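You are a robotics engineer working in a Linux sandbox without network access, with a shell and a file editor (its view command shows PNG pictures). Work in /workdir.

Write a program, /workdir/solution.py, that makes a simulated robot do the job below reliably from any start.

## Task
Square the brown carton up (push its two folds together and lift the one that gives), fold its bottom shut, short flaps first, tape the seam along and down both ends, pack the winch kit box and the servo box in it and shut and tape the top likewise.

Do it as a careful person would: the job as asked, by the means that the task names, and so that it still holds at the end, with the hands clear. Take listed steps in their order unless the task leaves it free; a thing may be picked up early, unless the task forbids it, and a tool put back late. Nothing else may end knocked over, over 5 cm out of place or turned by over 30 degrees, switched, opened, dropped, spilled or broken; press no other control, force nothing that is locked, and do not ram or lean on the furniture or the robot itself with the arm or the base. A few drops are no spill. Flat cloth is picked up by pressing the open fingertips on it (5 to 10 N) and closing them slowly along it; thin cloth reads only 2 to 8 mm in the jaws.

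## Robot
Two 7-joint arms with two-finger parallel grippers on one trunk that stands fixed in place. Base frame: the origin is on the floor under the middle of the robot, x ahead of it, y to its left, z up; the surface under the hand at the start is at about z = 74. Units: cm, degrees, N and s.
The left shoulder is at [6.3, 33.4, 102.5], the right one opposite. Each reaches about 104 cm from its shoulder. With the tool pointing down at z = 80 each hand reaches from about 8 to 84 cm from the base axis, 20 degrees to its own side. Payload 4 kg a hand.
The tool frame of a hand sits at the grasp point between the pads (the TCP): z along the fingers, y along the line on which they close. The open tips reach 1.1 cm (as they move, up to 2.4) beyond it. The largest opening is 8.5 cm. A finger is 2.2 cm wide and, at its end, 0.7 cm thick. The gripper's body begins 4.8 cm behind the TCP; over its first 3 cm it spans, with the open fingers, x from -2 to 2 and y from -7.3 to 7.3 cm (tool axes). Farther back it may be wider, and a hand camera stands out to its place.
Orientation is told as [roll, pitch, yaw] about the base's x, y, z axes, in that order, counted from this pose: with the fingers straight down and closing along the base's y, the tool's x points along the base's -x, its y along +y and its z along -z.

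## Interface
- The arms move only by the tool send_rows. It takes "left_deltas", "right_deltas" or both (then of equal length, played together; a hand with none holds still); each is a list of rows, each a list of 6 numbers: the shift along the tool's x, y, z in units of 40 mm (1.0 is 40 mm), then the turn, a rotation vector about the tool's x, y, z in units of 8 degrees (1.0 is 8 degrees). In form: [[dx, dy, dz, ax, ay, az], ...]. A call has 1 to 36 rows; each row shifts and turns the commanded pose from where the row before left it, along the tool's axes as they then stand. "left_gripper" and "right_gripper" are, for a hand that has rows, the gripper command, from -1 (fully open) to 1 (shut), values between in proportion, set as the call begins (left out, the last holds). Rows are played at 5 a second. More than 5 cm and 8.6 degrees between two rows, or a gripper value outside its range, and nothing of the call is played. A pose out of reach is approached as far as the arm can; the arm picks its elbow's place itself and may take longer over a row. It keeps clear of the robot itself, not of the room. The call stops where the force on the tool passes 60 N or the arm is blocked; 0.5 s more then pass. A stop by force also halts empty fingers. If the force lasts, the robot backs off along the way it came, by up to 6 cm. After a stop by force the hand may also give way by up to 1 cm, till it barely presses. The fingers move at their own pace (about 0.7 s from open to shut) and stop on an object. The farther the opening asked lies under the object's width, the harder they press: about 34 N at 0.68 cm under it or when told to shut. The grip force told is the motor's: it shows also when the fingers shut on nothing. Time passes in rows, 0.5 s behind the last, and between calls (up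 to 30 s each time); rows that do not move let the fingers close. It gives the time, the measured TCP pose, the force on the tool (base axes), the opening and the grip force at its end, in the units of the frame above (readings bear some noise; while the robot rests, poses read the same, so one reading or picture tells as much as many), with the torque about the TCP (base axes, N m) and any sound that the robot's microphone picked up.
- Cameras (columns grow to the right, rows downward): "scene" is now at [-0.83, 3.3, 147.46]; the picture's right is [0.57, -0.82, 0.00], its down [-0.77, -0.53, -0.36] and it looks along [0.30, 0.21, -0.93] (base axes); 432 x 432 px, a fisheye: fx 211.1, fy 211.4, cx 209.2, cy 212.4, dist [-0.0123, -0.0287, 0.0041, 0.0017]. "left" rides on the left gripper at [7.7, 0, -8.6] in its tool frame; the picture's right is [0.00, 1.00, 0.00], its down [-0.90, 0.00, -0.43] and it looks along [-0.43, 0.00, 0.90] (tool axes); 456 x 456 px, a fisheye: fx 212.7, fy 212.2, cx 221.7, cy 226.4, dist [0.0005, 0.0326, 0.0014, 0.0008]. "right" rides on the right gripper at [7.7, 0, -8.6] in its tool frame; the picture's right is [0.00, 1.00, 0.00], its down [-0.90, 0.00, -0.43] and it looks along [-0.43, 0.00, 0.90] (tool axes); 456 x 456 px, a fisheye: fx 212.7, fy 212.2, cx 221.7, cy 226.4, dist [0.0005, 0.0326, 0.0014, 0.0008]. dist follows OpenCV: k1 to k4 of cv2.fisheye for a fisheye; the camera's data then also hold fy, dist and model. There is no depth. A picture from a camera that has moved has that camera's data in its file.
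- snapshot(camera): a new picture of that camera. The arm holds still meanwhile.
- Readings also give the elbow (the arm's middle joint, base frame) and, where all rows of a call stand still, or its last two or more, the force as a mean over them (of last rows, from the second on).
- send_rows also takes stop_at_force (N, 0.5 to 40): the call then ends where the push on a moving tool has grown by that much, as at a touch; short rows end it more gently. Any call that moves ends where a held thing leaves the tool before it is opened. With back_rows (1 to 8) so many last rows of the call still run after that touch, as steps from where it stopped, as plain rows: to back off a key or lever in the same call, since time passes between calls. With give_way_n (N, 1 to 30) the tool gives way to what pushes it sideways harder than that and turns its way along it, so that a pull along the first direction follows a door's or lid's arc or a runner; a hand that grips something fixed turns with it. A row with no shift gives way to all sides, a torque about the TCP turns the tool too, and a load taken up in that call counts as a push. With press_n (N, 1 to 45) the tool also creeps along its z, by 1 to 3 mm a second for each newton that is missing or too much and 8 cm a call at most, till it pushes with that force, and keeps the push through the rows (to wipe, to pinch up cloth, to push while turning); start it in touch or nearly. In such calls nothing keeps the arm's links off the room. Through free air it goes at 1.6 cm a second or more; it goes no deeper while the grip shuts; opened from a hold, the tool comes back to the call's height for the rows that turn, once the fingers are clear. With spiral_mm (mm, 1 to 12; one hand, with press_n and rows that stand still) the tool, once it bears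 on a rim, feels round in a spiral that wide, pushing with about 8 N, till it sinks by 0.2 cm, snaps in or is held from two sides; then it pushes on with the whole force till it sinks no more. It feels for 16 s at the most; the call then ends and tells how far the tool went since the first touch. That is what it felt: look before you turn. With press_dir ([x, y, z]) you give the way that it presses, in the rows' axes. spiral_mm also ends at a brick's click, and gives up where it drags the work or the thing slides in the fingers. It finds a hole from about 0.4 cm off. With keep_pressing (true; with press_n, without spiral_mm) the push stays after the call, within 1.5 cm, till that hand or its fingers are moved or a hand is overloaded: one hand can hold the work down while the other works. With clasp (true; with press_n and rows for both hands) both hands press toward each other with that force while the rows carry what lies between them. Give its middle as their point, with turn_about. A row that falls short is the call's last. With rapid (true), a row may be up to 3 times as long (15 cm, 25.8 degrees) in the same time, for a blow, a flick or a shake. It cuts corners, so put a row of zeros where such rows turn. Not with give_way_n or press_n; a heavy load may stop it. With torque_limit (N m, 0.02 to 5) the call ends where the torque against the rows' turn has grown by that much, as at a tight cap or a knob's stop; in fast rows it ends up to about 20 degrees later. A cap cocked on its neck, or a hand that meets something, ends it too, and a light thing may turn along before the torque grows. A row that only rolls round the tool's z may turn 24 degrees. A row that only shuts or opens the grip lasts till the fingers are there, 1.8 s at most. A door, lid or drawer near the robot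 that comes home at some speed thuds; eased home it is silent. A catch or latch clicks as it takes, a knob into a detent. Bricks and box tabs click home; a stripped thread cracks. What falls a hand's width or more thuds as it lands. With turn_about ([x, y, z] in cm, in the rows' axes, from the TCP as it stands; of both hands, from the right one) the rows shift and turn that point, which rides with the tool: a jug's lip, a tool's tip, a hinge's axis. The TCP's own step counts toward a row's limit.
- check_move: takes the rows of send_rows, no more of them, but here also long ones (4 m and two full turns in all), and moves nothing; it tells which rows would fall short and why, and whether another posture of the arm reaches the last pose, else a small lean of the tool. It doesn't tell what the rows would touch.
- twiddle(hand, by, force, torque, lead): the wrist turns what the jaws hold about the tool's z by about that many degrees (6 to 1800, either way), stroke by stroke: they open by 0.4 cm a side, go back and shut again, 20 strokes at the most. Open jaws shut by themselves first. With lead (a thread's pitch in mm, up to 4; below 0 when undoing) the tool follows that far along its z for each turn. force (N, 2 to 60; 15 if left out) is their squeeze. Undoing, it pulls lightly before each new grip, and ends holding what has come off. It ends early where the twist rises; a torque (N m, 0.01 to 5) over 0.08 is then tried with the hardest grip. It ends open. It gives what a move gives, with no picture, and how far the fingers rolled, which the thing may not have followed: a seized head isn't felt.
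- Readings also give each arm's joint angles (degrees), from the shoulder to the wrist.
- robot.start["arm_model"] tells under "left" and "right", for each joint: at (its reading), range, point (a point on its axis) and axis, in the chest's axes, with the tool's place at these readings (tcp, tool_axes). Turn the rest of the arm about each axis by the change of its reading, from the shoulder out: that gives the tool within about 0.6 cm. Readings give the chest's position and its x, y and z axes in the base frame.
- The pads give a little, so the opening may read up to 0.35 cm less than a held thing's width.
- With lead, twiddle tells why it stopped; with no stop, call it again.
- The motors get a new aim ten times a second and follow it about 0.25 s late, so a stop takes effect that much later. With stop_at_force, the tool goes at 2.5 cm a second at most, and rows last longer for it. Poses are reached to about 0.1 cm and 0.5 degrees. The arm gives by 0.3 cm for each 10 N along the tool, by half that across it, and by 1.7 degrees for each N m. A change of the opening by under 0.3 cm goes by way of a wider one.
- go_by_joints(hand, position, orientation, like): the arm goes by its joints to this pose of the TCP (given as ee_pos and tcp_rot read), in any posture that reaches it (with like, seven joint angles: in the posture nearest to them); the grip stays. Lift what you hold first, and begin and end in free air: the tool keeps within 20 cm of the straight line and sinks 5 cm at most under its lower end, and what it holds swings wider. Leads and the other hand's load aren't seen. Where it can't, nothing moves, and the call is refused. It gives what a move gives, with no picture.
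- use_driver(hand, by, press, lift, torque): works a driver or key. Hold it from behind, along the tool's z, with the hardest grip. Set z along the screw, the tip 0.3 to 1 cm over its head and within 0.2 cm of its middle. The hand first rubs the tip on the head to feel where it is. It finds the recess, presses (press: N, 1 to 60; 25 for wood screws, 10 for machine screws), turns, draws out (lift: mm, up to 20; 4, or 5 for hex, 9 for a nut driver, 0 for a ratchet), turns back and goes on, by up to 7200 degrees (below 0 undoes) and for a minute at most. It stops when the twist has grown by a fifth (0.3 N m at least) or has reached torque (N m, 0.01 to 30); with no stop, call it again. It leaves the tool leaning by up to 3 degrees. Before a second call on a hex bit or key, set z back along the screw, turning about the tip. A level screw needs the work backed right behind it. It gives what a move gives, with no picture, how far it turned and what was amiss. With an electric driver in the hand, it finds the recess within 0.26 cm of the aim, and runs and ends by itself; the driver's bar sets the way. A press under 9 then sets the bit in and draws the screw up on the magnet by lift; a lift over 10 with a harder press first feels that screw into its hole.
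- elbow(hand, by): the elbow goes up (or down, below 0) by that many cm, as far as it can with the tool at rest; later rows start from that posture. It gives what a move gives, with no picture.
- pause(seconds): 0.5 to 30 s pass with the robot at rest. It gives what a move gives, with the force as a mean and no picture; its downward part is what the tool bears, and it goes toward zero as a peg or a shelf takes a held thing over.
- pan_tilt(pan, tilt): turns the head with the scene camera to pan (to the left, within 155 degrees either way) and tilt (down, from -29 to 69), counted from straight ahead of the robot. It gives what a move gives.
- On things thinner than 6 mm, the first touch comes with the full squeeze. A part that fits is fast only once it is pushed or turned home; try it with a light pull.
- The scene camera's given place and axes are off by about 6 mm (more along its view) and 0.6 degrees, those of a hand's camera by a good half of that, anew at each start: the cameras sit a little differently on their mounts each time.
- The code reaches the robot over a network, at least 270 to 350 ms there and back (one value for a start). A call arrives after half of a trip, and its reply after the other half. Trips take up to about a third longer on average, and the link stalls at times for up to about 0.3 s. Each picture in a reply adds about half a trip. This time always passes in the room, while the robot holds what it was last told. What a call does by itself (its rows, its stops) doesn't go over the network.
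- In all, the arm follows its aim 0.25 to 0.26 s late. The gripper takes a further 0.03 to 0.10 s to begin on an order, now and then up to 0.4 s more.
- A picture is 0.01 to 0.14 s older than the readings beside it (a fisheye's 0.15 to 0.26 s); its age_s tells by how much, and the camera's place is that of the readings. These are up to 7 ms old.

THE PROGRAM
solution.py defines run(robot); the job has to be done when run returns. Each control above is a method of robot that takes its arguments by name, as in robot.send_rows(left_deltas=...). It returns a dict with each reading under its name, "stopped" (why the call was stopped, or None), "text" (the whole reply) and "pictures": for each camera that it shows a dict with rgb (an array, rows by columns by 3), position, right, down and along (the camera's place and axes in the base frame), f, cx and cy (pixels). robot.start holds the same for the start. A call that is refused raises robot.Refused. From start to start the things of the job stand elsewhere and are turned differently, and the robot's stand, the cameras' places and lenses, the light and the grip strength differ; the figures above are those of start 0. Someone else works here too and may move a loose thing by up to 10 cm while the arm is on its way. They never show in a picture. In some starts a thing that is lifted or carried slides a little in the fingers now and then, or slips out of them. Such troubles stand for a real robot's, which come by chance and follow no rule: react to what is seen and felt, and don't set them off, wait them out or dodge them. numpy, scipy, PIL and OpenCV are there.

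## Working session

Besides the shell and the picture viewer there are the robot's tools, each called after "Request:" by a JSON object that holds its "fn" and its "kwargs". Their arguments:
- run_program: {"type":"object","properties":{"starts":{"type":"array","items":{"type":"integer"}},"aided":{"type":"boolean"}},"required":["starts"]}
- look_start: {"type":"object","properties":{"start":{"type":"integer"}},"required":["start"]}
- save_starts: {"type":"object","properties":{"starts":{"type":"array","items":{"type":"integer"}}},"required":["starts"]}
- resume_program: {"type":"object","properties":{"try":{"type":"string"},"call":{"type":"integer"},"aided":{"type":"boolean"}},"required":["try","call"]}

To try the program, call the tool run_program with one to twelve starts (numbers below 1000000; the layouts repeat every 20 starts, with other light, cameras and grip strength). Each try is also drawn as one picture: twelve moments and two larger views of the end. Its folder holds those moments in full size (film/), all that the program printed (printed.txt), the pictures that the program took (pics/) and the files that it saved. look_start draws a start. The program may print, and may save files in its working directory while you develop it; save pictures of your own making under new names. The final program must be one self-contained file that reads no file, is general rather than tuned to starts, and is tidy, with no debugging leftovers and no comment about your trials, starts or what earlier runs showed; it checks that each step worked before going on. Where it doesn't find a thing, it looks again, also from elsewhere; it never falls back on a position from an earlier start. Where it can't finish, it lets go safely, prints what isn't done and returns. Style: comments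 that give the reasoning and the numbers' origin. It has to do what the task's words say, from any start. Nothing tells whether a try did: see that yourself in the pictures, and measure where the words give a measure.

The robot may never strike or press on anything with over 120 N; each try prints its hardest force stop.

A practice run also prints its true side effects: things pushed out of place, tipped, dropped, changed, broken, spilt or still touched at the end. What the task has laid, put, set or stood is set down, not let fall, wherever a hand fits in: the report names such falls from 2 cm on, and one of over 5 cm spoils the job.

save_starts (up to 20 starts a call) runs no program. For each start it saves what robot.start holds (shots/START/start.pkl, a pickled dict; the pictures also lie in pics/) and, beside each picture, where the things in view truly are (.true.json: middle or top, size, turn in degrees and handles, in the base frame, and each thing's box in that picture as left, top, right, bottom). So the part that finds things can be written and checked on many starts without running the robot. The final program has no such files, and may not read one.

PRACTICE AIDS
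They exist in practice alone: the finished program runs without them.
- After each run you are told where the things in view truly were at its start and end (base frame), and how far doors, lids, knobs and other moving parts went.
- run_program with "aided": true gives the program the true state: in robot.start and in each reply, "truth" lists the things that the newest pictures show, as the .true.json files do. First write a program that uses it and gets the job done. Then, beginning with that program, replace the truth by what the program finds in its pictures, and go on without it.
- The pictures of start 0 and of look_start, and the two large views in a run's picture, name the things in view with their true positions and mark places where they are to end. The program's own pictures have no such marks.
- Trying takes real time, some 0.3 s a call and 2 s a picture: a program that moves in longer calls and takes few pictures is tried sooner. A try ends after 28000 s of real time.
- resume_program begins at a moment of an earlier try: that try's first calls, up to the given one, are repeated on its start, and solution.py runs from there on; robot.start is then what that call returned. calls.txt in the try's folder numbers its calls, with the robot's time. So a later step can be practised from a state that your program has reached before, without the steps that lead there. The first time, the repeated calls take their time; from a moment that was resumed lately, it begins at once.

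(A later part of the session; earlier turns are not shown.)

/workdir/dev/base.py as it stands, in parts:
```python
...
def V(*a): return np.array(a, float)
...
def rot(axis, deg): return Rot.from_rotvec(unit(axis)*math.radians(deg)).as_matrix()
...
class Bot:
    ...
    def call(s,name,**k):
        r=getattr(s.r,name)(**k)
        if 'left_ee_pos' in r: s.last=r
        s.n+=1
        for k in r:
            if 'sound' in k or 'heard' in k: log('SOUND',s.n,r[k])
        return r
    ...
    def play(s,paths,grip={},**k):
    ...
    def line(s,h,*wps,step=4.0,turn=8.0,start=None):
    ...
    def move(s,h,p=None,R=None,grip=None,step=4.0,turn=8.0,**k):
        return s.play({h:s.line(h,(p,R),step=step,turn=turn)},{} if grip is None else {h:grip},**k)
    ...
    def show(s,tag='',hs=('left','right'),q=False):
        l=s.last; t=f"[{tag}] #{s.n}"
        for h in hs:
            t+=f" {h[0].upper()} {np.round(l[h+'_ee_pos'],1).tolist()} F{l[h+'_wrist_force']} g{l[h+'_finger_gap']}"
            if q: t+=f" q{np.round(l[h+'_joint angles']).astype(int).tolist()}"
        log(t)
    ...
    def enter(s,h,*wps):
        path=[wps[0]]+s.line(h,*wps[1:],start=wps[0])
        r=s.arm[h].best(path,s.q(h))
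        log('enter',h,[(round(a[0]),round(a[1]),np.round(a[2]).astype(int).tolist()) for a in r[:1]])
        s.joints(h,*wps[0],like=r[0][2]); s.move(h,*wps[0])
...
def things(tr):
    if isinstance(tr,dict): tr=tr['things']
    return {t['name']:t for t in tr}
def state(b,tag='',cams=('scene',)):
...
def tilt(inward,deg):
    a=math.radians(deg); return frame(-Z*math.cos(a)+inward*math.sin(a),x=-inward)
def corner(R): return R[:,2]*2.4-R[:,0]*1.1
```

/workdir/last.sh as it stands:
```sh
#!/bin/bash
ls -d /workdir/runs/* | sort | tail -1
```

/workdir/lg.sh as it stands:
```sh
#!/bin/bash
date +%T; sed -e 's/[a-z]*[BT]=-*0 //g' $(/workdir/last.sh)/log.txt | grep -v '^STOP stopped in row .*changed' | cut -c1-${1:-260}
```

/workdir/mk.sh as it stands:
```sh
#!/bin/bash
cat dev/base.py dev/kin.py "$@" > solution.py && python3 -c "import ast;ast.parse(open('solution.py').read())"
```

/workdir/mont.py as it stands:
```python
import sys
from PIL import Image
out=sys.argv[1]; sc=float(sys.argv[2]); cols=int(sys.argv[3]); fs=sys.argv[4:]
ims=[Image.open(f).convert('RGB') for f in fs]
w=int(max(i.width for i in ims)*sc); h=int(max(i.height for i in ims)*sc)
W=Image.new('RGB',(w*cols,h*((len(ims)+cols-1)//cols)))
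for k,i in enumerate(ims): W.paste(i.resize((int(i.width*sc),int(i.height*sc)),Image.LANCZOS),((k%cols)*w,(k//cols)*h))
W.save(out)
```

Request:
{"fn": "resume_program", "kwargs": {"try": "runs/010_start11", "call": 42, "aided": true}}

```text
start 11: the program ran to its end; ended at 195 s after 58 calls; force stops 0; side effects: tape gun is still touched; picture: runs/011_start11/film.png
truly, at the start (base frame, cm): brown carton middle [49.5, -6.0, 74.2], turned -90.0 degrees; winch kit box middle [44.1, 12.8, 76.2], turned 60.0 degrees; brown carton inside top [45.0, -6.0, 81.8], turned -90.0 degrees; servo box middle [62.6, 25.0, 75.8], turned 70.0 degrees; brown carton back wall middle [49.5, -21.0, 75.1], turned to 178.0 degrees (shut 90.0, open 0.0); brown carton back top flap middle [58.4, -21.0, 75.1], turned to 0.0 degrees (shut 90.0, open 0.0); brown carton front top flap middle [58.4, -6.0, 74.2], turned to 0.0 degrees (shut 90.0, open 0.0); brown carton left wall middle [49.5, -2.5, 74.8], turned to 2.0 degrees (shut 90.0, open 0.0); brown carton left top flap middle [58.0, -2.5, 74.8], turned to 0.0 degrees (shut 90.0, open 0.0); brown carton back bottom flap middle [40.6, -21.0, 75.1], turned to 0.0 degrees (shut 90.0, open 0.0); carton leaflet middle [77.5, -13.5, 87.3], turned -90.0 degrees; brown carton front bottom flap middle [40.6, -6.0, 74.2], turned to 0.0 degrees (shut 90.0, open 0.0); brown carton left bottom flap middle [41.0, -2.5, 74.8], turned to 0.0 degrees (shut 90.0, open 0.0); teal club t-shirt middle [80.1, 28.2, 77.8]; red tape gun middle [50.5, -46.4, 76.9], turned 0.0 degrees
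truly, at the end (base frame, cm): winch kit box middle [44.1, 12.8, 76.2], turned 60.0 degrees; brown carton inside top [45.0, -6.0, 81.8], turned -90.0 degrees; servo box middle [62.6, 25.0, 75.8], turned 70.0 degrees; red tape gun middle [54.2, -21.9, 86.3], turned -180.0 degrees; brown carton left wall middle [49.5, -2.5, 74.8], turned to 2.0 degrees (shut 90.0, open 0.0); brown carton front top flap middle [58.3, -5.9, 74.2], turned to 0.0 degrees (shut 90.0, open 0.0); brown carton left top flap middle [58.0, -2.4, 74.8], turned to 0.0 degrees (shut 90.0, open 0.0); brown carton back top flap middle [58.4, -20.9, 75.1], turned to 0.3 degrees (shut 90.0, open 0.0); brown carton back wall middle [49.5, -21.0, 75.1], turned to 178.0 degrees (shut 90.0, open 0.0); brown carton front bottom flap middle [40.6, -6.0, 74.2], turned to 0.1 degrees (shut 90.0, open 0.0); brown carton left bottom flap middle [41.0, -2.5, 74.8], turned to 0.0 degrees (shut 90.0, open 0.0); brown carton back bottom flap middle [40.6, -21.0, 75.1], turned to 0.3 degrees (shut 90.0, open 0.0); carton leaflet middle [77.5, -13.5, 87.3], turned -90.0 degrees
truly, parts that move: brown carton back wall turns from 90 (shut) to 0 (open) degrees: 178 at the start, 178 to 178 on the way, 178 at the end; brown carton back top flap turns from 90 (shut) to 0 (open) degrees: 0 at the start, 0 to 0.5 on the way, 0.3 at the end; brown carton front top flap turns from 90 (shut) to 0 (open) degrees: 0 at the start, 0 to 0 on the way, 0 at the end; brown carton left wall turns from 90 (shut) to 0 (open) degrees: 2 at the start, 2 to 2 on the way, 2 at the end; brown carton left top flap turns from 90 (shut) to 0 (open) degrees: 0 at the start, 0 to 0 on the way, 0 at the end; brown carton back bottom flap turns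 from 90 (shut) to 0 (open) degrees: 0 at the start, 0 to 0.3 on the way, 0.3 at the end; brown carton front bottom flap turns from 90 (shut) to 0 (open) degrees: 0 at the start, 0 to 0.2 on the way, 0.1 at the end; brown carton left bottom flap turns from 90 (shut) to 0 (open) degrees: 0 at the start, 0 to 0 on the way, 0 at the end
```

```bash
cd /workdir; ./lg.sh 400; r=$(./last.sh); python3 mont.py tmp/a.png 1.3 3 $r/tip?.png $r/r{30_8,120_-8,140_-8}_left.png
```

```text
18:26:08
[30 press] #10 R [39.7, -22.1, 87.9] F[-1.4, -0.4, 5.4] g2.22
[drag] #12 R [31.9, -22.0, 87.8] F[0.4, -0.2, 3.6] g2.22
[raise] #14 R [31.9, -22.0, 91.6] F[-0.1, 0.1, -4.0] g2.18
<r30_-8> backW=178 leftW=2 
[30 press] #17 R [29.7, -22.0, 88.0] F[-1.9, -0.6, 7.6] g2.24
[drag] #19 R [37.8, -22.0, 87.9] F[0.3, -0.3, 5.1] g2.24
[raise] #21 R [37.9, -22.0, 91.6] F[0.1, -0.6, -4.5] g2.21
<r30_8> backW=178 leftW=2 
[90 press] #24 R [55.7, -22.1, 95.8] F[1.9, -1.7, 18.4] g2.21
[drag] #26 R [47.5, -22.1, 95.7] F[2.5, -0.3, 19.2] g2.21
[raise] #28 R [47.4, -22.0, 98.7] F[0.4, 1.0, -3.5] g2.21
<r90_-8> backW=178 leftW=2 
[120 press] #31 R [62.9, -22.1, 91.2] F[5.5, -1.0, 10.4] g2.21
[drag] #33 R [54.6, -22.0, 90.9] F[3.4, -0.4, 7.3] g2.23
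[raise] #35 R [54.6, -22.1, 94.3] F[-0.3, 0.0, -4.5] g2.19
<r120_-8> backW=178 leftW=2 
[130 press] #38 R [63.2, -22.1, 89.0] F[0.4, -1.9, 13.9] g2.19
[drag] #40 R [55.2, -22.0, 89.0] F[2.1, 0.1, 15.1] g2.19
[raise] #42 R [55.1, -22.0, 92.0] F[-0.5, -0.2, -4.2] g2.19
<r130_-8> backW=178 leftW=2 
[140 press] #45 R [65.4, -22.2, 88.3] F[2.6, -2.1, 14.8] g2.19
[drag] #47 R [57.4, -22.0, 88.4] F[6.0, -0.6, 18.9] g2.19
[raise] #49 R [57.2, -22.0, 91.2] F[-0.5, 0.0, -3.8] g2.19
<r140_-8> backW=178 leftW=2 
```

View /workdir/tmp/a.png

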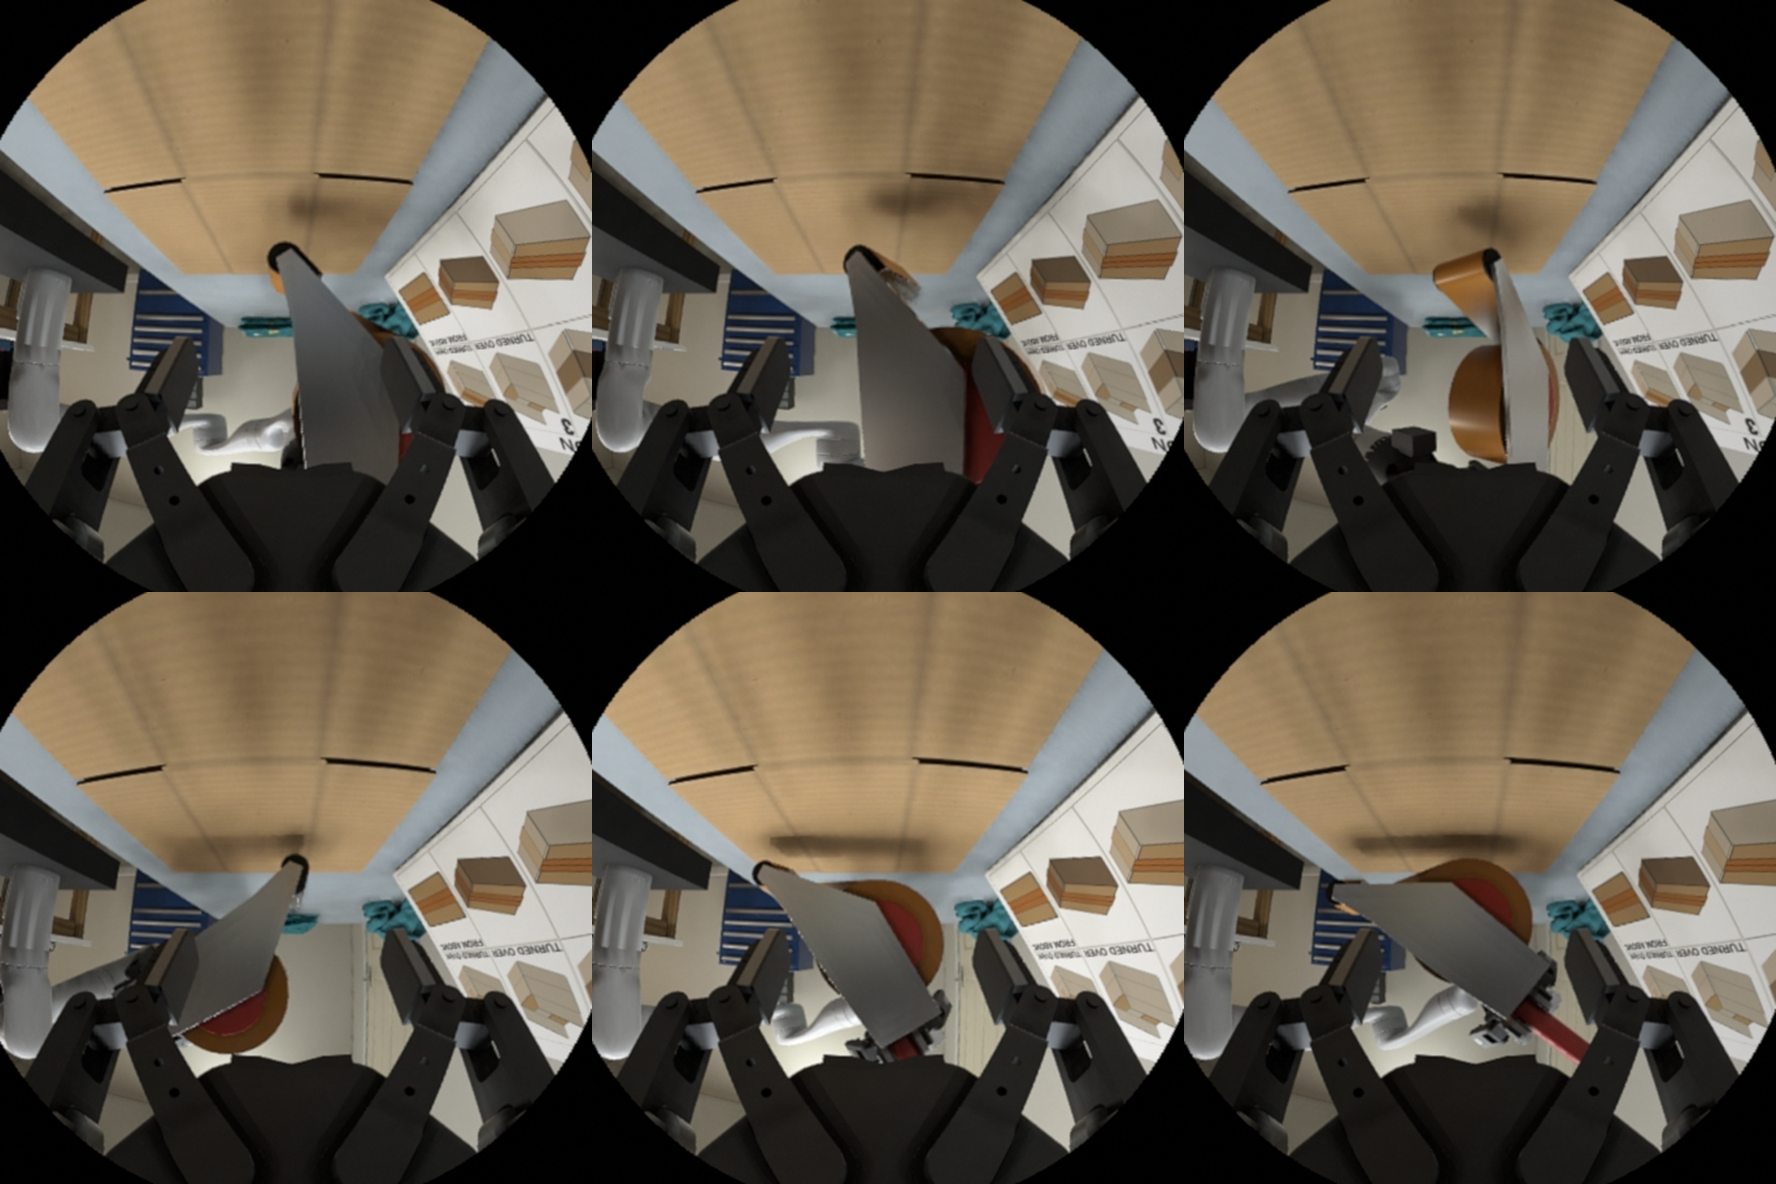

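```bash
cd /workdir
cat > dev/e9.py <<'E'
def square(b,c,el,over=150):
    RL=tilt(-el,7); RR=tilt(el,-2)
    pl=c+el*11.0-corner(RL)+Z*.32; pr=c-el*27-corner(RR)+Z*.2
    b.play({h:[b.cmd[h]] for h in b.cmd},{'left':1,'right':1})
    b.enter('right',(pr+Z*20,RR),(pr,RR),(pr+el*10+Z*15,tilt(el,30))); b.enter('left',(pl+Z*20,RL),(pl,RL),(pl-el*8,tilt(-el,42)))
    b.play({'left':b.line('left',(pl+Z*3+el*.5,RL),(pl+el*.5,RL),(pl,RL),step=2),'right':b.line('right',(pr+Z*3,RR),(pr,RR),step=2)}); b.show('at')
    b.move('right',pr+el*3,stop_at_force=4,step=.3)
    d=[float(x) for x in RR.T@el]
    b.move('right',b.cmd['right'][0]+Z*2.5,RR,step=.2,press_n=28,press_dir=d); b.show(f'up'); state(b,f'u')
    b.move('right',b.cmd['right'][0]+Z*3,RR,step=.3,press_n=8,press_dir=d); b.show(f'up')
    T=state(b,f'u')
    A0=c+el*11.0
    def poses(a):
        s=np.interp(a,[25,115],[0,9]); A=A0-el*s; B=A-el*22+Z*.35
        tl=np.interp(a,[25,45,115],[7,7,42]); tr=np.interp(a,[25,45],[0,30]); r=np.interp(a,[25,45,70],[14.6,14.3,13.3])
        A_=math.radians(a); RL=tilt(-el,tl); RR=tilt(el,tr)
        P=B+r*(-math.cos(A_)*el+math.sin(A_)*Z)+.35*(-math.sin(A_)*el-math.cos(A_)*Z)-el*np.interp(a,[25,45,60],[.6,.2,0])
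        h=.1+2.2*math.sin(math.radians(tl))
        return (A+Z*h+el*np.interp(a,[45,90,115],[0,.35,1.1])-corner(RL),RL),(P-corner(RR),RR)
    for a0,a1 in ((27,45),(45,70),(70,90),(90,115)):
        ps=[poses(a) for a in np.arange(a0,a1+.1,1.5 if a0<45 else 2.5)]
        b.play({'left':[p[0] for p in ps],'right':[p[1] for p in ps]}); b.show(str(a1)); state(b,f'a{a1}')
    return
def run(robot):
    b=Bot(robot)
    T=things(robot.start['truth'])
    c=V(*T['brown carton']['centre']); c[2]=74; yaw=T['brown carton']['yaw']
    ef=rot(Z,yaw+90)@X; el=np.cross(Z,ef)
    b.call('pan_tilt',pan=-12,tilt=55)
    square(b,c,el)
    p,R=b.cmd['right']; pl,RL=b.cmd['left']
    b.play({'right':b.line('right',(p-Z*1.5,R),step=.3),'left':b.line('left',(pl+el*.5,RL),step=.1)}); b.show('down'); state(b,'d1')
    b.move('left',pl+el*7+Z*4); b.show('away'); state(b,'d2')
    b.move('right',V(*(p-el*1)[:2],74+7.3-corner(R)[2]),step=.4); b.show('low'); state(b,'d3')
    b.move('right',b.cmd['right'][0]+Z*7-el*1,step=.5); b.show('up'); state(b,'d4')
    b.move('right',b.cmd['right'][0]-el*8,step=.5); b.show('off'); state(b,'d5')
E
./mk.sh dev/e9.py
```

```text
(no output)
```

Request:
{"fn": "run_program", "kwargs": {"starts": [11], "aided": true}}

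```text
start 11: the program ran to its end; ended at 80 s after 30 calls; force stops 0; side effects: none; picture: runs/012_start11/film.png
truly, at the start (base frame, cm): brown carton middle [49.5, -6.0, 74.2], turned -90.0 degrees; winch kit box middle [44.1, 12.8, 76.2], turned 60.0 degrees; brown carton inside top [45.0, -6.0, 81.8], turned -90.0 degrees; servo box middle [62.6, 25.0, 75.8], turned 70.0 degrees; brown carton back wall middle [49.5, -21.0, 75.1], turned to 178.0 degrees (shut 90.0, open 0.0); brown carton back top flap middle [58.4, -21.0, 75.1], turned to 0.0 degrees (shut 90.0, open 0.0); brown carton front top flap middle [58.4, -6.0, 74.2], turned to 0.0 degrees (shut 90.0, open 0.0); brown carton left wall middle [49.5, -2.5, 74.8], turned to 2.0 degrees (shut 90.0, open 0.0); brown carton left top flap middle [58.0, -2.5, 74.8], turned to 0.0 degrees (shut 90.0, open 0.0); brown carton back bottom flap middle [40.6, -21.0, 75.1], turned to 0.0 degrees (shut 90.0, open 0.0); carton leaflet middle [77.5, -13.5, 87.3], turned -90.0 degrees; brown carton front bottom flap middle [40.6, -6.0, 74.2], turned to 0.0 degrees (shut 90.0, open 0.0); brown carton left bottom flap middle [41.0, -2.5, 74.8], turned to 0.0 degrees (shut 90.0, open 0.0); teal club t-shirt middle [80.1, 28.2, 77.8]; red tape gun middle [50.5, -46.4, 76.9], turned 0.0 degrees
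truly, at the end (base frame, cm): brown carton middle [49.7, -3.2, 74.2], turned -88.0 degrees; winch kit box middle [43.7, 14.2, 76.2], turned 63.0 degrees; brown carton inside top [45.3, -3.4, 81.8], turned -88.0 degrees; servo box middle [62.6, 25.0, 75.8], turned 70.0 degrees; brown carton left wall middle [49.6, 0.6, 76.5], turned to 14.8 degrees (shut 90.0, open 0.0); brown carton left top flap middle [58.0, 0.9, 76.5], turned to 0.0 degrees (shut 90.0, open 0.0); brown carton left bottom flap middle [41.1, 0.3, 76.5], turned to 0.0 degrees (shut 90.0, open 0.0); brown carton front top flap middle [58.6, -2.8, 74.2], turned to 0.0 degrees (shut 90.0, open 0.0); brown carton front bottom flap middle [40.8, -3.5, 74.2], turned to 0.0 degrees (shut 90.0, open 0.0); brown carton right wall middle [50.4, -21.5, 76.1], turned to 14.8 degrees (shut 90.0, open 0.0); brown carton back wall middle [50.3, -17.7, 78.4], turned to 165.2 degrees (shut 90.0, open 0.0); brown carton right bottom flap middle [41.9, -21.8, 76.1], turned to -0.0 degrees (shut 90.0, open 0.0); red tape gun middle [50.5, -46.4, 76.9], turned 0.0 degrees; brown carton right top flap middle [58.9, -21.1, 76.1], turned to -0.0 degrees (shut 90.0, open 0.0); brown carton back bottom flap middle [41.4, -18.0, 78.4], turned to 0.0 degrees (shut 90.0, open 0.0); brown carton back top flap middle [59.2, -17.3, 78.4], turned to 0.0 degrees (shut 90.0, open 0.0)
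truly, parts that move: brown carton back wall turns from 90 (shut) to 0 (open) degrees: 178 at the start, 123.7 to 178 on the way, 165.2 at the end; brown carton back top flap turns from 90 (shut) to 0 (open) degrees: 0 at the start, 0 to 0 on the way, 0 at the end; brown carton front top flap turns from 90 (shut) to 0 (open) degrees: 0 at the start, 0 to 0 on the way, 0 at the end; brown carton left wall turns from 90 (shut) to 0 (open) degrees: 2 at the start, 2 to 56.3 on the way, 14.8 at the end; brown carton left top flap turns from 90 (shut) to 0 (open) degrees: 0 at the start, 0 to 0 on the way, 0 at the end; brown carton back bottom flap turns from 90 (shut) to 0 (open) degrees: 0 at the start, 0 to 0 on the way, 0 at the end; brown carton front bottom flap turns from 90 (shut) to 0 (open) degrees: 0 at the start, 0 to 0 on the way, 0 at the end; brown carton left bottom flap turns from 90 (shut) to 0 (open) degrees: 0 at the start, 0 to 0 on the way, 0 at the end
```

```bash
cd /workdir; ./lg.sh; r=$(./last.sh); python3 - <<E
from PIL import Image
fs=['a45','a90','a115','d2','d3','d5']
W=Image.new('RGB',(1500,800))
for k,f in enumerate(fs): W.paste(Image.open('$r/'+f+'_scene.png').crop((110,100,310,260)).resize((500,400),Image.LANCZOS),((k%3)*500,(k//3)*400))
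W.save('tmp/a.png')
E
```

```text
18:34:01
enter right [(33, 37, [-21, 25, -30, 94, 15, 65, -103])]
enter left [(30, 42, [13, 31, -24, 83, 7, 64, -126])]
[at] #7 L [49.4, 6.5, 76.5] F[0.5, -0.2, 0.7] g0.0 R [49.4, -34.0, 76.7] F[0.3, -0.5, -0.1] g0.01
[up] #9 L [49.6, 8.1, 76.5] F[-0.6, 21.0, 5.5] g0.0 R [49.4, -30.9, 79.2] F[-0.7, -25.8, 2.2] g0.01
<u> backW=168 leftW=12 | [49.6, -4.2, 74.2] yaw -90.0 tilt 0
[up] #10 L [49.5, 7.2, 76.5] F[0.9, 8.9, 1.8] g0.0 R [49.4, -31.3, 82.1] F[0.3, -8.1, 0.3] g0.01
<u> backW=160 leftW=20 | [49.6, -5.1, 74.4] yaw -90.0 tilt 1
[45] #11 L [49.4, 4.7, 76.5] F[0.1, 1.8, 0.0] g0.0 R [49.6, -31.3, 85.7] F[0.4, -1.4, -0.7] g0.01
<a45> backW=159 leftW=21 | [49.6, -7.6, 76.6] yaw -90.0 tilt 13
[70] #12 L [49.5, 3.0, 76.6] F[-0.4, 3.7, 0.6] g0.0 R [49.5, -28.2, 88.3] F[0.2, -3.5, 1.3] g0.01
<a70> backW=124 leftW=56 | [49.6, -9.9, 75.9] yaw -90.0 tilt 7
[90] #13 L [49.4, 1.2, 76.7] F[0.7, 1.3, -0.2] g0.0 R [49.5, -25.6, 89.1] F[-0.3, -0.7, -0.1] g0.01
<a90> backW=146 leftW=34 | [49.6, -10.7, 79.2] yaw -90.0 tilt 27
LAG left 2.0 [-14.1, 63.1, -47.1, 104.3, 6.4, 14.6, -105.7] 
LAG right 1.7 [-36.4, 40.1, -43.5, 102.1, -3.8, 46.9, -87.4] 
[115] #14 L [49.8, 1.5, 76.6] F[-1.2, 29.8, 2.7] g0.0 R [49.9, -24.4, 88.8] F[-0.8, -32.1, 16.0] g0.01
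<a115> backW=140 leftW=40 | [49.9, -10.7, 79.0] yaw -89.0 tilt 26
[down] #15 L [49.9, 1.8, 76.5] F[-0.9, 27.8, 6.8] g0.0 R [50.0, -24.7, 87.3] F[0.0, -36.7, 14.7] g0.01
<d1> backW=135 leftW=45 | [50.0, -10.7, 78.2] yaw -90.0 tilt 22
LAG left 1.7 [-25.6, 61.4, -53.2, 107.4, 8.5, 20.3, -103.1] 
[away] #16 L [49.5, 6.9, 80.3] F[0.3, 0.3, -0.9] g0.0 R [49.5, -22.3, 86.6] F[-0.5, -1.0, 0.3] g0.01
<d2> backW=148 leftW=32 | [49.5, -3.5, 77.6] yaw -90.0 tilt 18
LAG right 2.2 [-34.3, 47.5, -40.9, 105.9, -2.8, 37.1, -84.0] 
[low] #17 L [49.5, 6.9, 80.2] F[0.4, -0.1, -0.6] g0.0 R [49.5, -23.3, 82.2] F[-0.1, -0.4, -0.6] g0.01
<d3> backW=146 leftW=34 | [49.5, -3.2, 76.2] yaw -89.0 tilt 10
[up] #18 L [49.5, 6.9, 80.2] F[0.3, -1.2, 0.9] g0.0 R [49.5, -24.3, 89.3] F[0.1, -0.6, -0.2] g0.01
<d4> backW=148 leftW=32 | [49.6, -2.9, 77.0] yaw -88.0 tilt 15
[off] #19 L [49.5, 6.9, 80.2] F[0.0, -0.3, -0.3] g0.0 R [49.6, -32.3, 89.3] F[0.1, -0.4, -0.5] g0.01
<d5> backW=165 leftW=15 | [49.7, -3.2, 74.2] yaw -88.0 tilt 0
```

View /workdir/tmp/a.png

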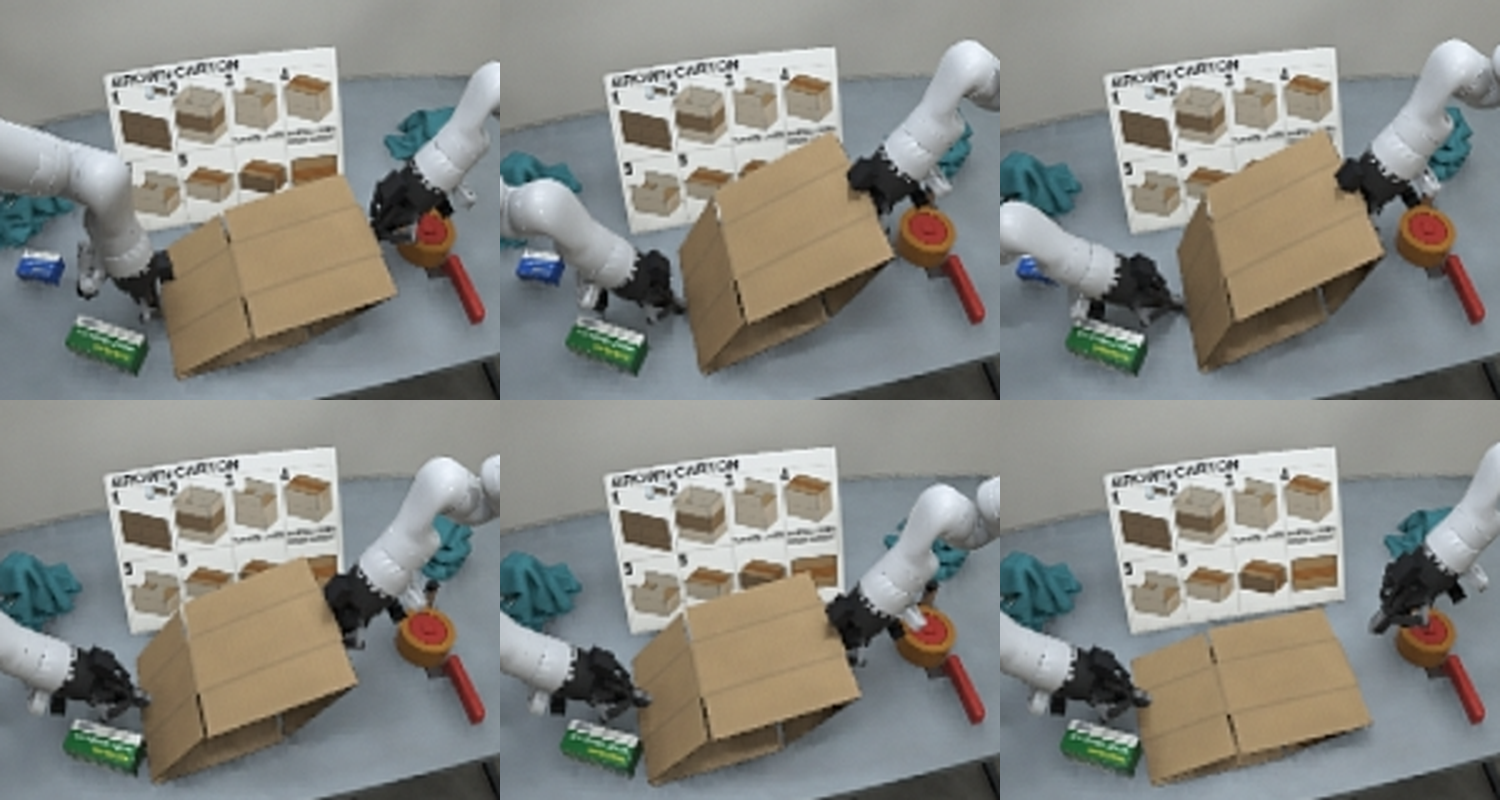

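```bash
cd /workdir; ls; cat dev/base.py; cat dev/kin.py
```

```text
dev
last.sh
lg.sh
mk.sh
mont.py
pics
runs
shots
solution.py
start0
tmp
import math, time, json, pickle
import numpy as np
import cv2
from scipy.spatial.transform import Rotation as Rot, Slerp
from PIL import Image
np.set_printoptions(precision=2, suppress=True, linewidth=160)
R0 = np.diag([-1.0, 1.0, -1.0])
def V(*a): return np.array(a, float)
def unit(v): v=np.asarray(v,float); return v/np.linalg.norm(v)
def rot(axis, deg): return Rot.from_rotvec(unit(axis)*math.radians(deg)).as_matrix()
X,Y,Z=np.eye(3)
def frame(z, y=None, x=None):
    z=unit(z)
    if y is not None:
        y=unit(np.asarray(y,float)-z*np.dot(y,z)); x=np.cross(y,z)
    else:
        x=unit(np.asarray(x,float)-z*np.dot(x,z)); y=np.cross(z,x)
    return np.column_stack([x,y,z])
def rpy2R(r): return Rot.from_euler('xyz', r, degrees=True).as_matrix()@R0
def R2rpy(R): return Rot.from_matrix(R@R0).as_euler('xyz', degrees=True)
class Bot:
    def __init__(s, robot):
        s.r=robot; s.last=robot.start; s.cmd={}
        for h in ('left','right'): s.cmd[h]=s.pose(h)
        s.n=0; s.arm={h:Arm(robot.start,h) for h in s.cmd} if 'arm_model' in robot.start else {h:Arm(ARM0,h) for h in s.cmd}
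    def pose(s,h): return np.array(s.last[h+'_ee_pos'],float), rpy2R(s.last[h+'_tcp_rot'])
    def force(s,h): return np.array(s.last[h+'_wrist_force'],float)
    def gap(s,h): return s.last[h+'_finger_gap']
    def call(s,name,**k):
        r=getattr(s.r,name)(**k)
        if 'left_ee_pos' in r: s.last=r
        s.n+=1
        for k in r:
            if 'sound' in k or 'heard' in k: log('SOUND',s.n,r[k])
        return r
    def rows(s,h,path):
        p,R=s.cmd[h]; out=[]
        for q,Q in path:
            out.append(list(R.T@(q-p)/4)+list(Rot.from_matrix(R.T@Q).as_rotvec(degrees=True)/8))
            p,R=q,Q
        return [[float(x) for x in r] for r in out]
    def play(s,paths,grip={},**k):
        n=max(len(p) for p in paths.values())
        paths={h:list(p)+[p[-1]]*(n-len(p)) for h,p in paths.items()}
        for i in range(0,n,36):
            a={h+'_deltas':s.rows(h,p[i:i+36]) for h,p in paths.items()}
            a.update({h+'_gripper':g for h,g in grip.items()})
            r=s.call('send_rows',**a,**k)
            for h,p in paths.items():
                s.cmd[h]=p[i:i+36][-1]
                if r['stopped'] or 'press_n' in k or 'give_way_n' in k: s.cmd[h]=s.pose(h)
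            for h in paths:
                e=np.linalg.norm(s.pose(h)[0]-s.cmd[h][0])
                if e>1.5: log('LAG',h,round(e,1),r[h+'_joint angles'],r['text'][:150] if not r['text'].startswith('time') else ''); s.cmd[h]=s.pose(h)
            if r['stopped']: log('STOP',r['stopped'][:70]); break
        return r
    def line(s,h,*wps,step=4.0,turn=8.0,start=None):
        p,R=start or s.cmd[h]; path=[]
        for q,Q in wps:
            q=p if q is None else np.asarray(q,float); Q=R if Q is None else Q
            rv=Rot.from_matrix(R.T@Q).as_rotvec()
            n=max(1,math.ceil(np.linalg.norm(q-p)/step),math.ceil(math.degrees(np.linalg.norm(rv))/turn))
            for i in range(1,n+1):
                path.append((p+(q-p)*i/n, R@Rot.from_rotvec(rv*i/n).as_matrix()))
            p,R=q,Q
        return path
    def move(s,h,p=None,R=None,grip=None,step=4.0,turn=8.0,**k):
        return s.play({h:s.line(h,(p,R),step=step,turn=turn)},{} if grip is None else {h:grip},**k)
    def grip(s,h,g,n=1): return s.play({h:[s.cmd[h]]*n},{h:g})
    def joints(s,h,p,R,like=None):
        k=dict(hand=h,position=[float(x) for x in p],orientation=[float(x) for x in R2rpy(R)])
        if like is not None: k['like']=[float(x) for x in like]
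        r=s.call('go_by_joints',**k); s.cmd[h]=s.pose(h); return r
    def snap(s,cam,name=None):
        r=s.r.snapshot(camera=cam); pic=r['pictures'][cam]
        if name:
            Image.fromarray(pic['rgb']).save(name+'.png'); pickle.dump(pic,open(name+'.pkl','wb'))
        if 'truth' in r: s.truth=r['truth']
        return pic
    def show(s,tag='',hs=('left','right'),q=False):
        l=s.last; t=f"[{tag}] #{s.n}"
        for h in hs:
            t+=f" {h[0].upper()} {np.round(l[h+'_ee_pos'],1).tolist()} F{l[h+'_wrist_force']} g{l[h+'_finger_gap']}"
            if q: t+=f" q{np.round(l[h+'_joint angles']).astype(int).tolist()}"
        log(t)
    def q(s,h): return np.array(s.last[h+'_joint angles'],float)
    def enter(s,h,*wps):
        path=[wps[0]]+s.line(h,*wps[1:],start=wps[0])
        r=s.arm[h].best(path,s.q(h))
        log('enter',h,[(round(a[0]),round(a[1]),np.round(a[2]).astype(int).tolist()) for a in r[:1]])
        s.joints(h,*wps[0],like=r[0][2]); s.move(h,*wps[0])
def log(*a):
    print(*a,file=open('log.txt','a'))
def look_R(d, up=Z):
    """tool rotation so that the camera looks along d with picture-up = up"""
    d=unit(d); dn=-unit(up-d*np.dot(up,d)); rt=np.cross(dn,d)
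    C=np.column_stack([rt,dn,d]); Ct=np.column_stack([[0,1,0],[-.902,0,-.4317],[-.4317,0,.902]])
    U,_,Wt=np.linalg.svd(C@Ct.T); return U@Wt
CAM=V(7.7,0,-8.6)
def look_pose(c,t,up=Z):
    R=look_R(np.asarray(t,float)-c,up); return np.asarray(c,float)-R@CAM,R
def things(tr):
    if isinstance(tr,dict): tr=tr['things']
    return {t['name']:t for t in tr}
def state(b,tag='',cams=('scene',)):
    T={}
    for c in cams:
        b.snap(c,tag+'_'+c if tag else None); T.update(things(b.truth))
    s=f'<{tag}> '
    for n,t in sorted(T.items()):
        if 'now' in t: s+=n.replace('brown carton ','').replace(' flap','').replace('bottom','B').replace('top','T').replace(' wall','W').replace(' ','')+f"={t['now']:.0f} "
    for n,t in T.items():
        if n=='brown carton': s+=f"| {t['centre']} yaw {t['yaw']} tilt {t['tilt']}"
        elif 'tape' in n and 'gun' not in n: s+='\n    '+str({k:v for k,v in t.items() if k not in('box',)})
    log(s)
    return T
ARM0={'arm_model': {'left': {'at': [0.3, 34.49, -42.75, 70.79, 22.79, 83.01, 139.45], 'range': [[-175.0, 175.0], [-126.0, 126.0], [-175.0, 175.0], [2.0, 145.0], [-175.0, 175.0], [-117.0, 117.0], [-175.0, 175.0]], 'point': [[6.0, 33.0, -12.84], [6.0, 33.54, 0.0], [17.92, 34.11, 17.34], [29.47, 33.58, 34.92], [44.84, 19.67, 32.64], [52.82, 12.83, 31.35], [52.81, 12.81, 14.6]], 'axis': [[0.0, 0.0, -1.0], [0.0053, 1.0, 0.0], [0.5663, -0.003, 0.8242], [0.5634, 0.7313, -0.3844], [0.7544, -0.645, -0.1215], [0.6498, 0.7601, 0.0], [0.0001, -0.0001, -1.0]], 'slides': [False, False, False, False, False, False, False], 'tcp': [52.81, 12.81, 0.4], 'tool_axes': [[-1.0, -0.0004, -0.0001], [-0.0004, 1.0, -0.0001], [0.0001, -0.0001, -1.0]]}, 'right': {'at': [-39.38, 32.76, -79.32, 84.62, 32.15, 88.76, 141.26], 'range': [[-175.0, 175.0], [-126.0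, 126.0], [-175.0, 175.0], [2.0, 145.0], [-175.0, 175.0], [-117.0, 117.0], [-175.0, 175.0]], 'point': [[6.0, -33.0, -12.84], [5.66, -33.42, 0.0], [14.05, -41.13, 17.69], [22.52, -47.93, 35.72], [38.44, -34.46, 35.63], [46.69, -27.82, 35.41], [46.7, -27.8, 18.66]], 'axis': [[0.0, 0.0, 1.0], [0.6344, 0.773, 0.0], [-0.4182, 0.3433, -0.841], [-0.5212, 0.6675, 0.5317], [-0.7799, -0.6256, 0.0209], [-0.6257, 0.78, -0.0003], [-0.0008, -0.0002, 1.0]], 'slides': [False, False, False, False, False, False, False], 'tcp': [46.71, -27.8, 4.46], 'tool_axes': [[-1.0, 0.0, -0.0008], [0.0, 1.0, 0.0002], [0.0008, 0.0002, -1.0]]}}, 'chest position': [0.0, -0.01, 102.48]}
def tilt(inward,deg):
    a=math.radians(deg); return frame(-Z*math.cos(a)+inward*math.sin(a),x=-inward)
def corner(R): return R[:,2]*2.4-R[:,0]*1.1
def _rod(a,t):
    c,s=math.cos(t),math.sin(t); x,y,z=a; C=1-c
    return np.array([[c+x*x*C,x*y*C-z*s,x*z*C+y*s],[y*x*C+z*s,c+y*y*C,y*z*C-x*s],[z*x*C-y*s,z*y*C+x*s,c+z*z*C]])
def _log(R):
    v=np.array([R[2,1]-R[1,2],R[0,2]-R[2,0],R[1,0]-R[0,1]])/2; s=np.linalg.norm(v); c=(np.trace(R)-1)/2
    if s<1e-6: return v if c>0 else Rot.from_matrix(R).as_rotvec()
    return v/s*math.atan2(s,c)
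class Arm:
    def __init__(s,start,h):
        m=start['arm_model'][h]; o=np.array(start['chest position'])
        s.at=np.array(m['at']); s.lim=np.array(m['range']); s.pt=np.array(m['point'])+o
        s.ax=np.array([unit(a) for a in m['axis']]); s.tcp=np.array(m['tcp'])+o
        U,_,W=np.linalg.svd(np.array(m['tool_axes']).T); s.R=U@W; s.side=1 if h=='left' else -1
        s.mid=s.lim.mean(1); s.half=(s.lim[:,1]-s.lim[:,0])/2
    def fk(s,q):
        R=np.eye(3); t=np.zeros(3); P=np.empty((7,3)); A=np.empty((7,3)); d=np.radians(q-s.at)
        for i in range(7):
            P[i]=R@s.pt[i]+t; A[i]=R@s.ax[i]
            R=R@_rod(s.ax[i],d[i]); t=P[i]-R@s.pt[i]
        return R@s.tcp+t,R@s.R,P,A
    def ik(s,p,R,q,iters=40,centre=0.0):
        q=np.array(q,float)
        for it in range(iters):
            t,Q,P,A=s.fk(q); e=np.r_[(p-t)/30,_log(R@Q.T)]
            n=np.linalg.norm(e)
            if n<3e-4 and (not centre or it>iters-15): break
            J=np.vstack([np.cross(A,t-P).T/30,A.T]); Ji=J.T@np.linalg.inv(J@J.T+1e-3*np.eye(6))
            dq=Ji@(e*min(1,.5/max(n,1e-9)))
            if centre and it<=iters-15:
                u=(q-s.mid)/s.half; g=-centre*(u**5+.08*u)
                dq+=g-Ji@(J@g)
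            q=q+np.degrees(dq)
            if centre: q[::2]=(q[::2]+180)%360-180
        return q,n<3e-3
    def margin(s,q): return float(np.min(s.half-np.abs(q-s.mid)))
    def postures(s,p,R,n=24):
        rng=np.random.default_rng(0); out=[]
        for k in range(n):
            q=np.array([rng.uniform(-90,90),rng.uniform(10,90),rng.uniform(-120,120),90,rng.uniform(-150,150),rng.choice([-70,70]),rng.uniform(-150,150)])
            q,ok=s.ik(p,R,q,60,.3)
            if ok and s.margin(q)>3: out.append(q)
        return out
    def track(s,q,path):
        qs=[]
        for p,R in path:
            q,ok=s.ik(p,R,q,10)
            if not ok: return None
            qs.append(q)
        return np.array(qs)
    def best(s,path,qnow=None):
        res=[]
        for q in s.postures(*path[0]):
            qs=s.track(q,path)
            if qs is None: continue
            m=min(s.margin(x) for x in qs); el=np.array([s.fk(x)[2][3] for x in qs[::3]])
            sc=min(m,25)+min(el[:,2].min()-105,15)*.5+min((el[:,1]*s.side).min()-25,5)*.7
            if qnow is not None: sc-=np.abs(q-qnow).sum()*.01
            res.append((sc,m,q,el[0]))
        res.sort(key=lambda r:-r[0]); return res
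```

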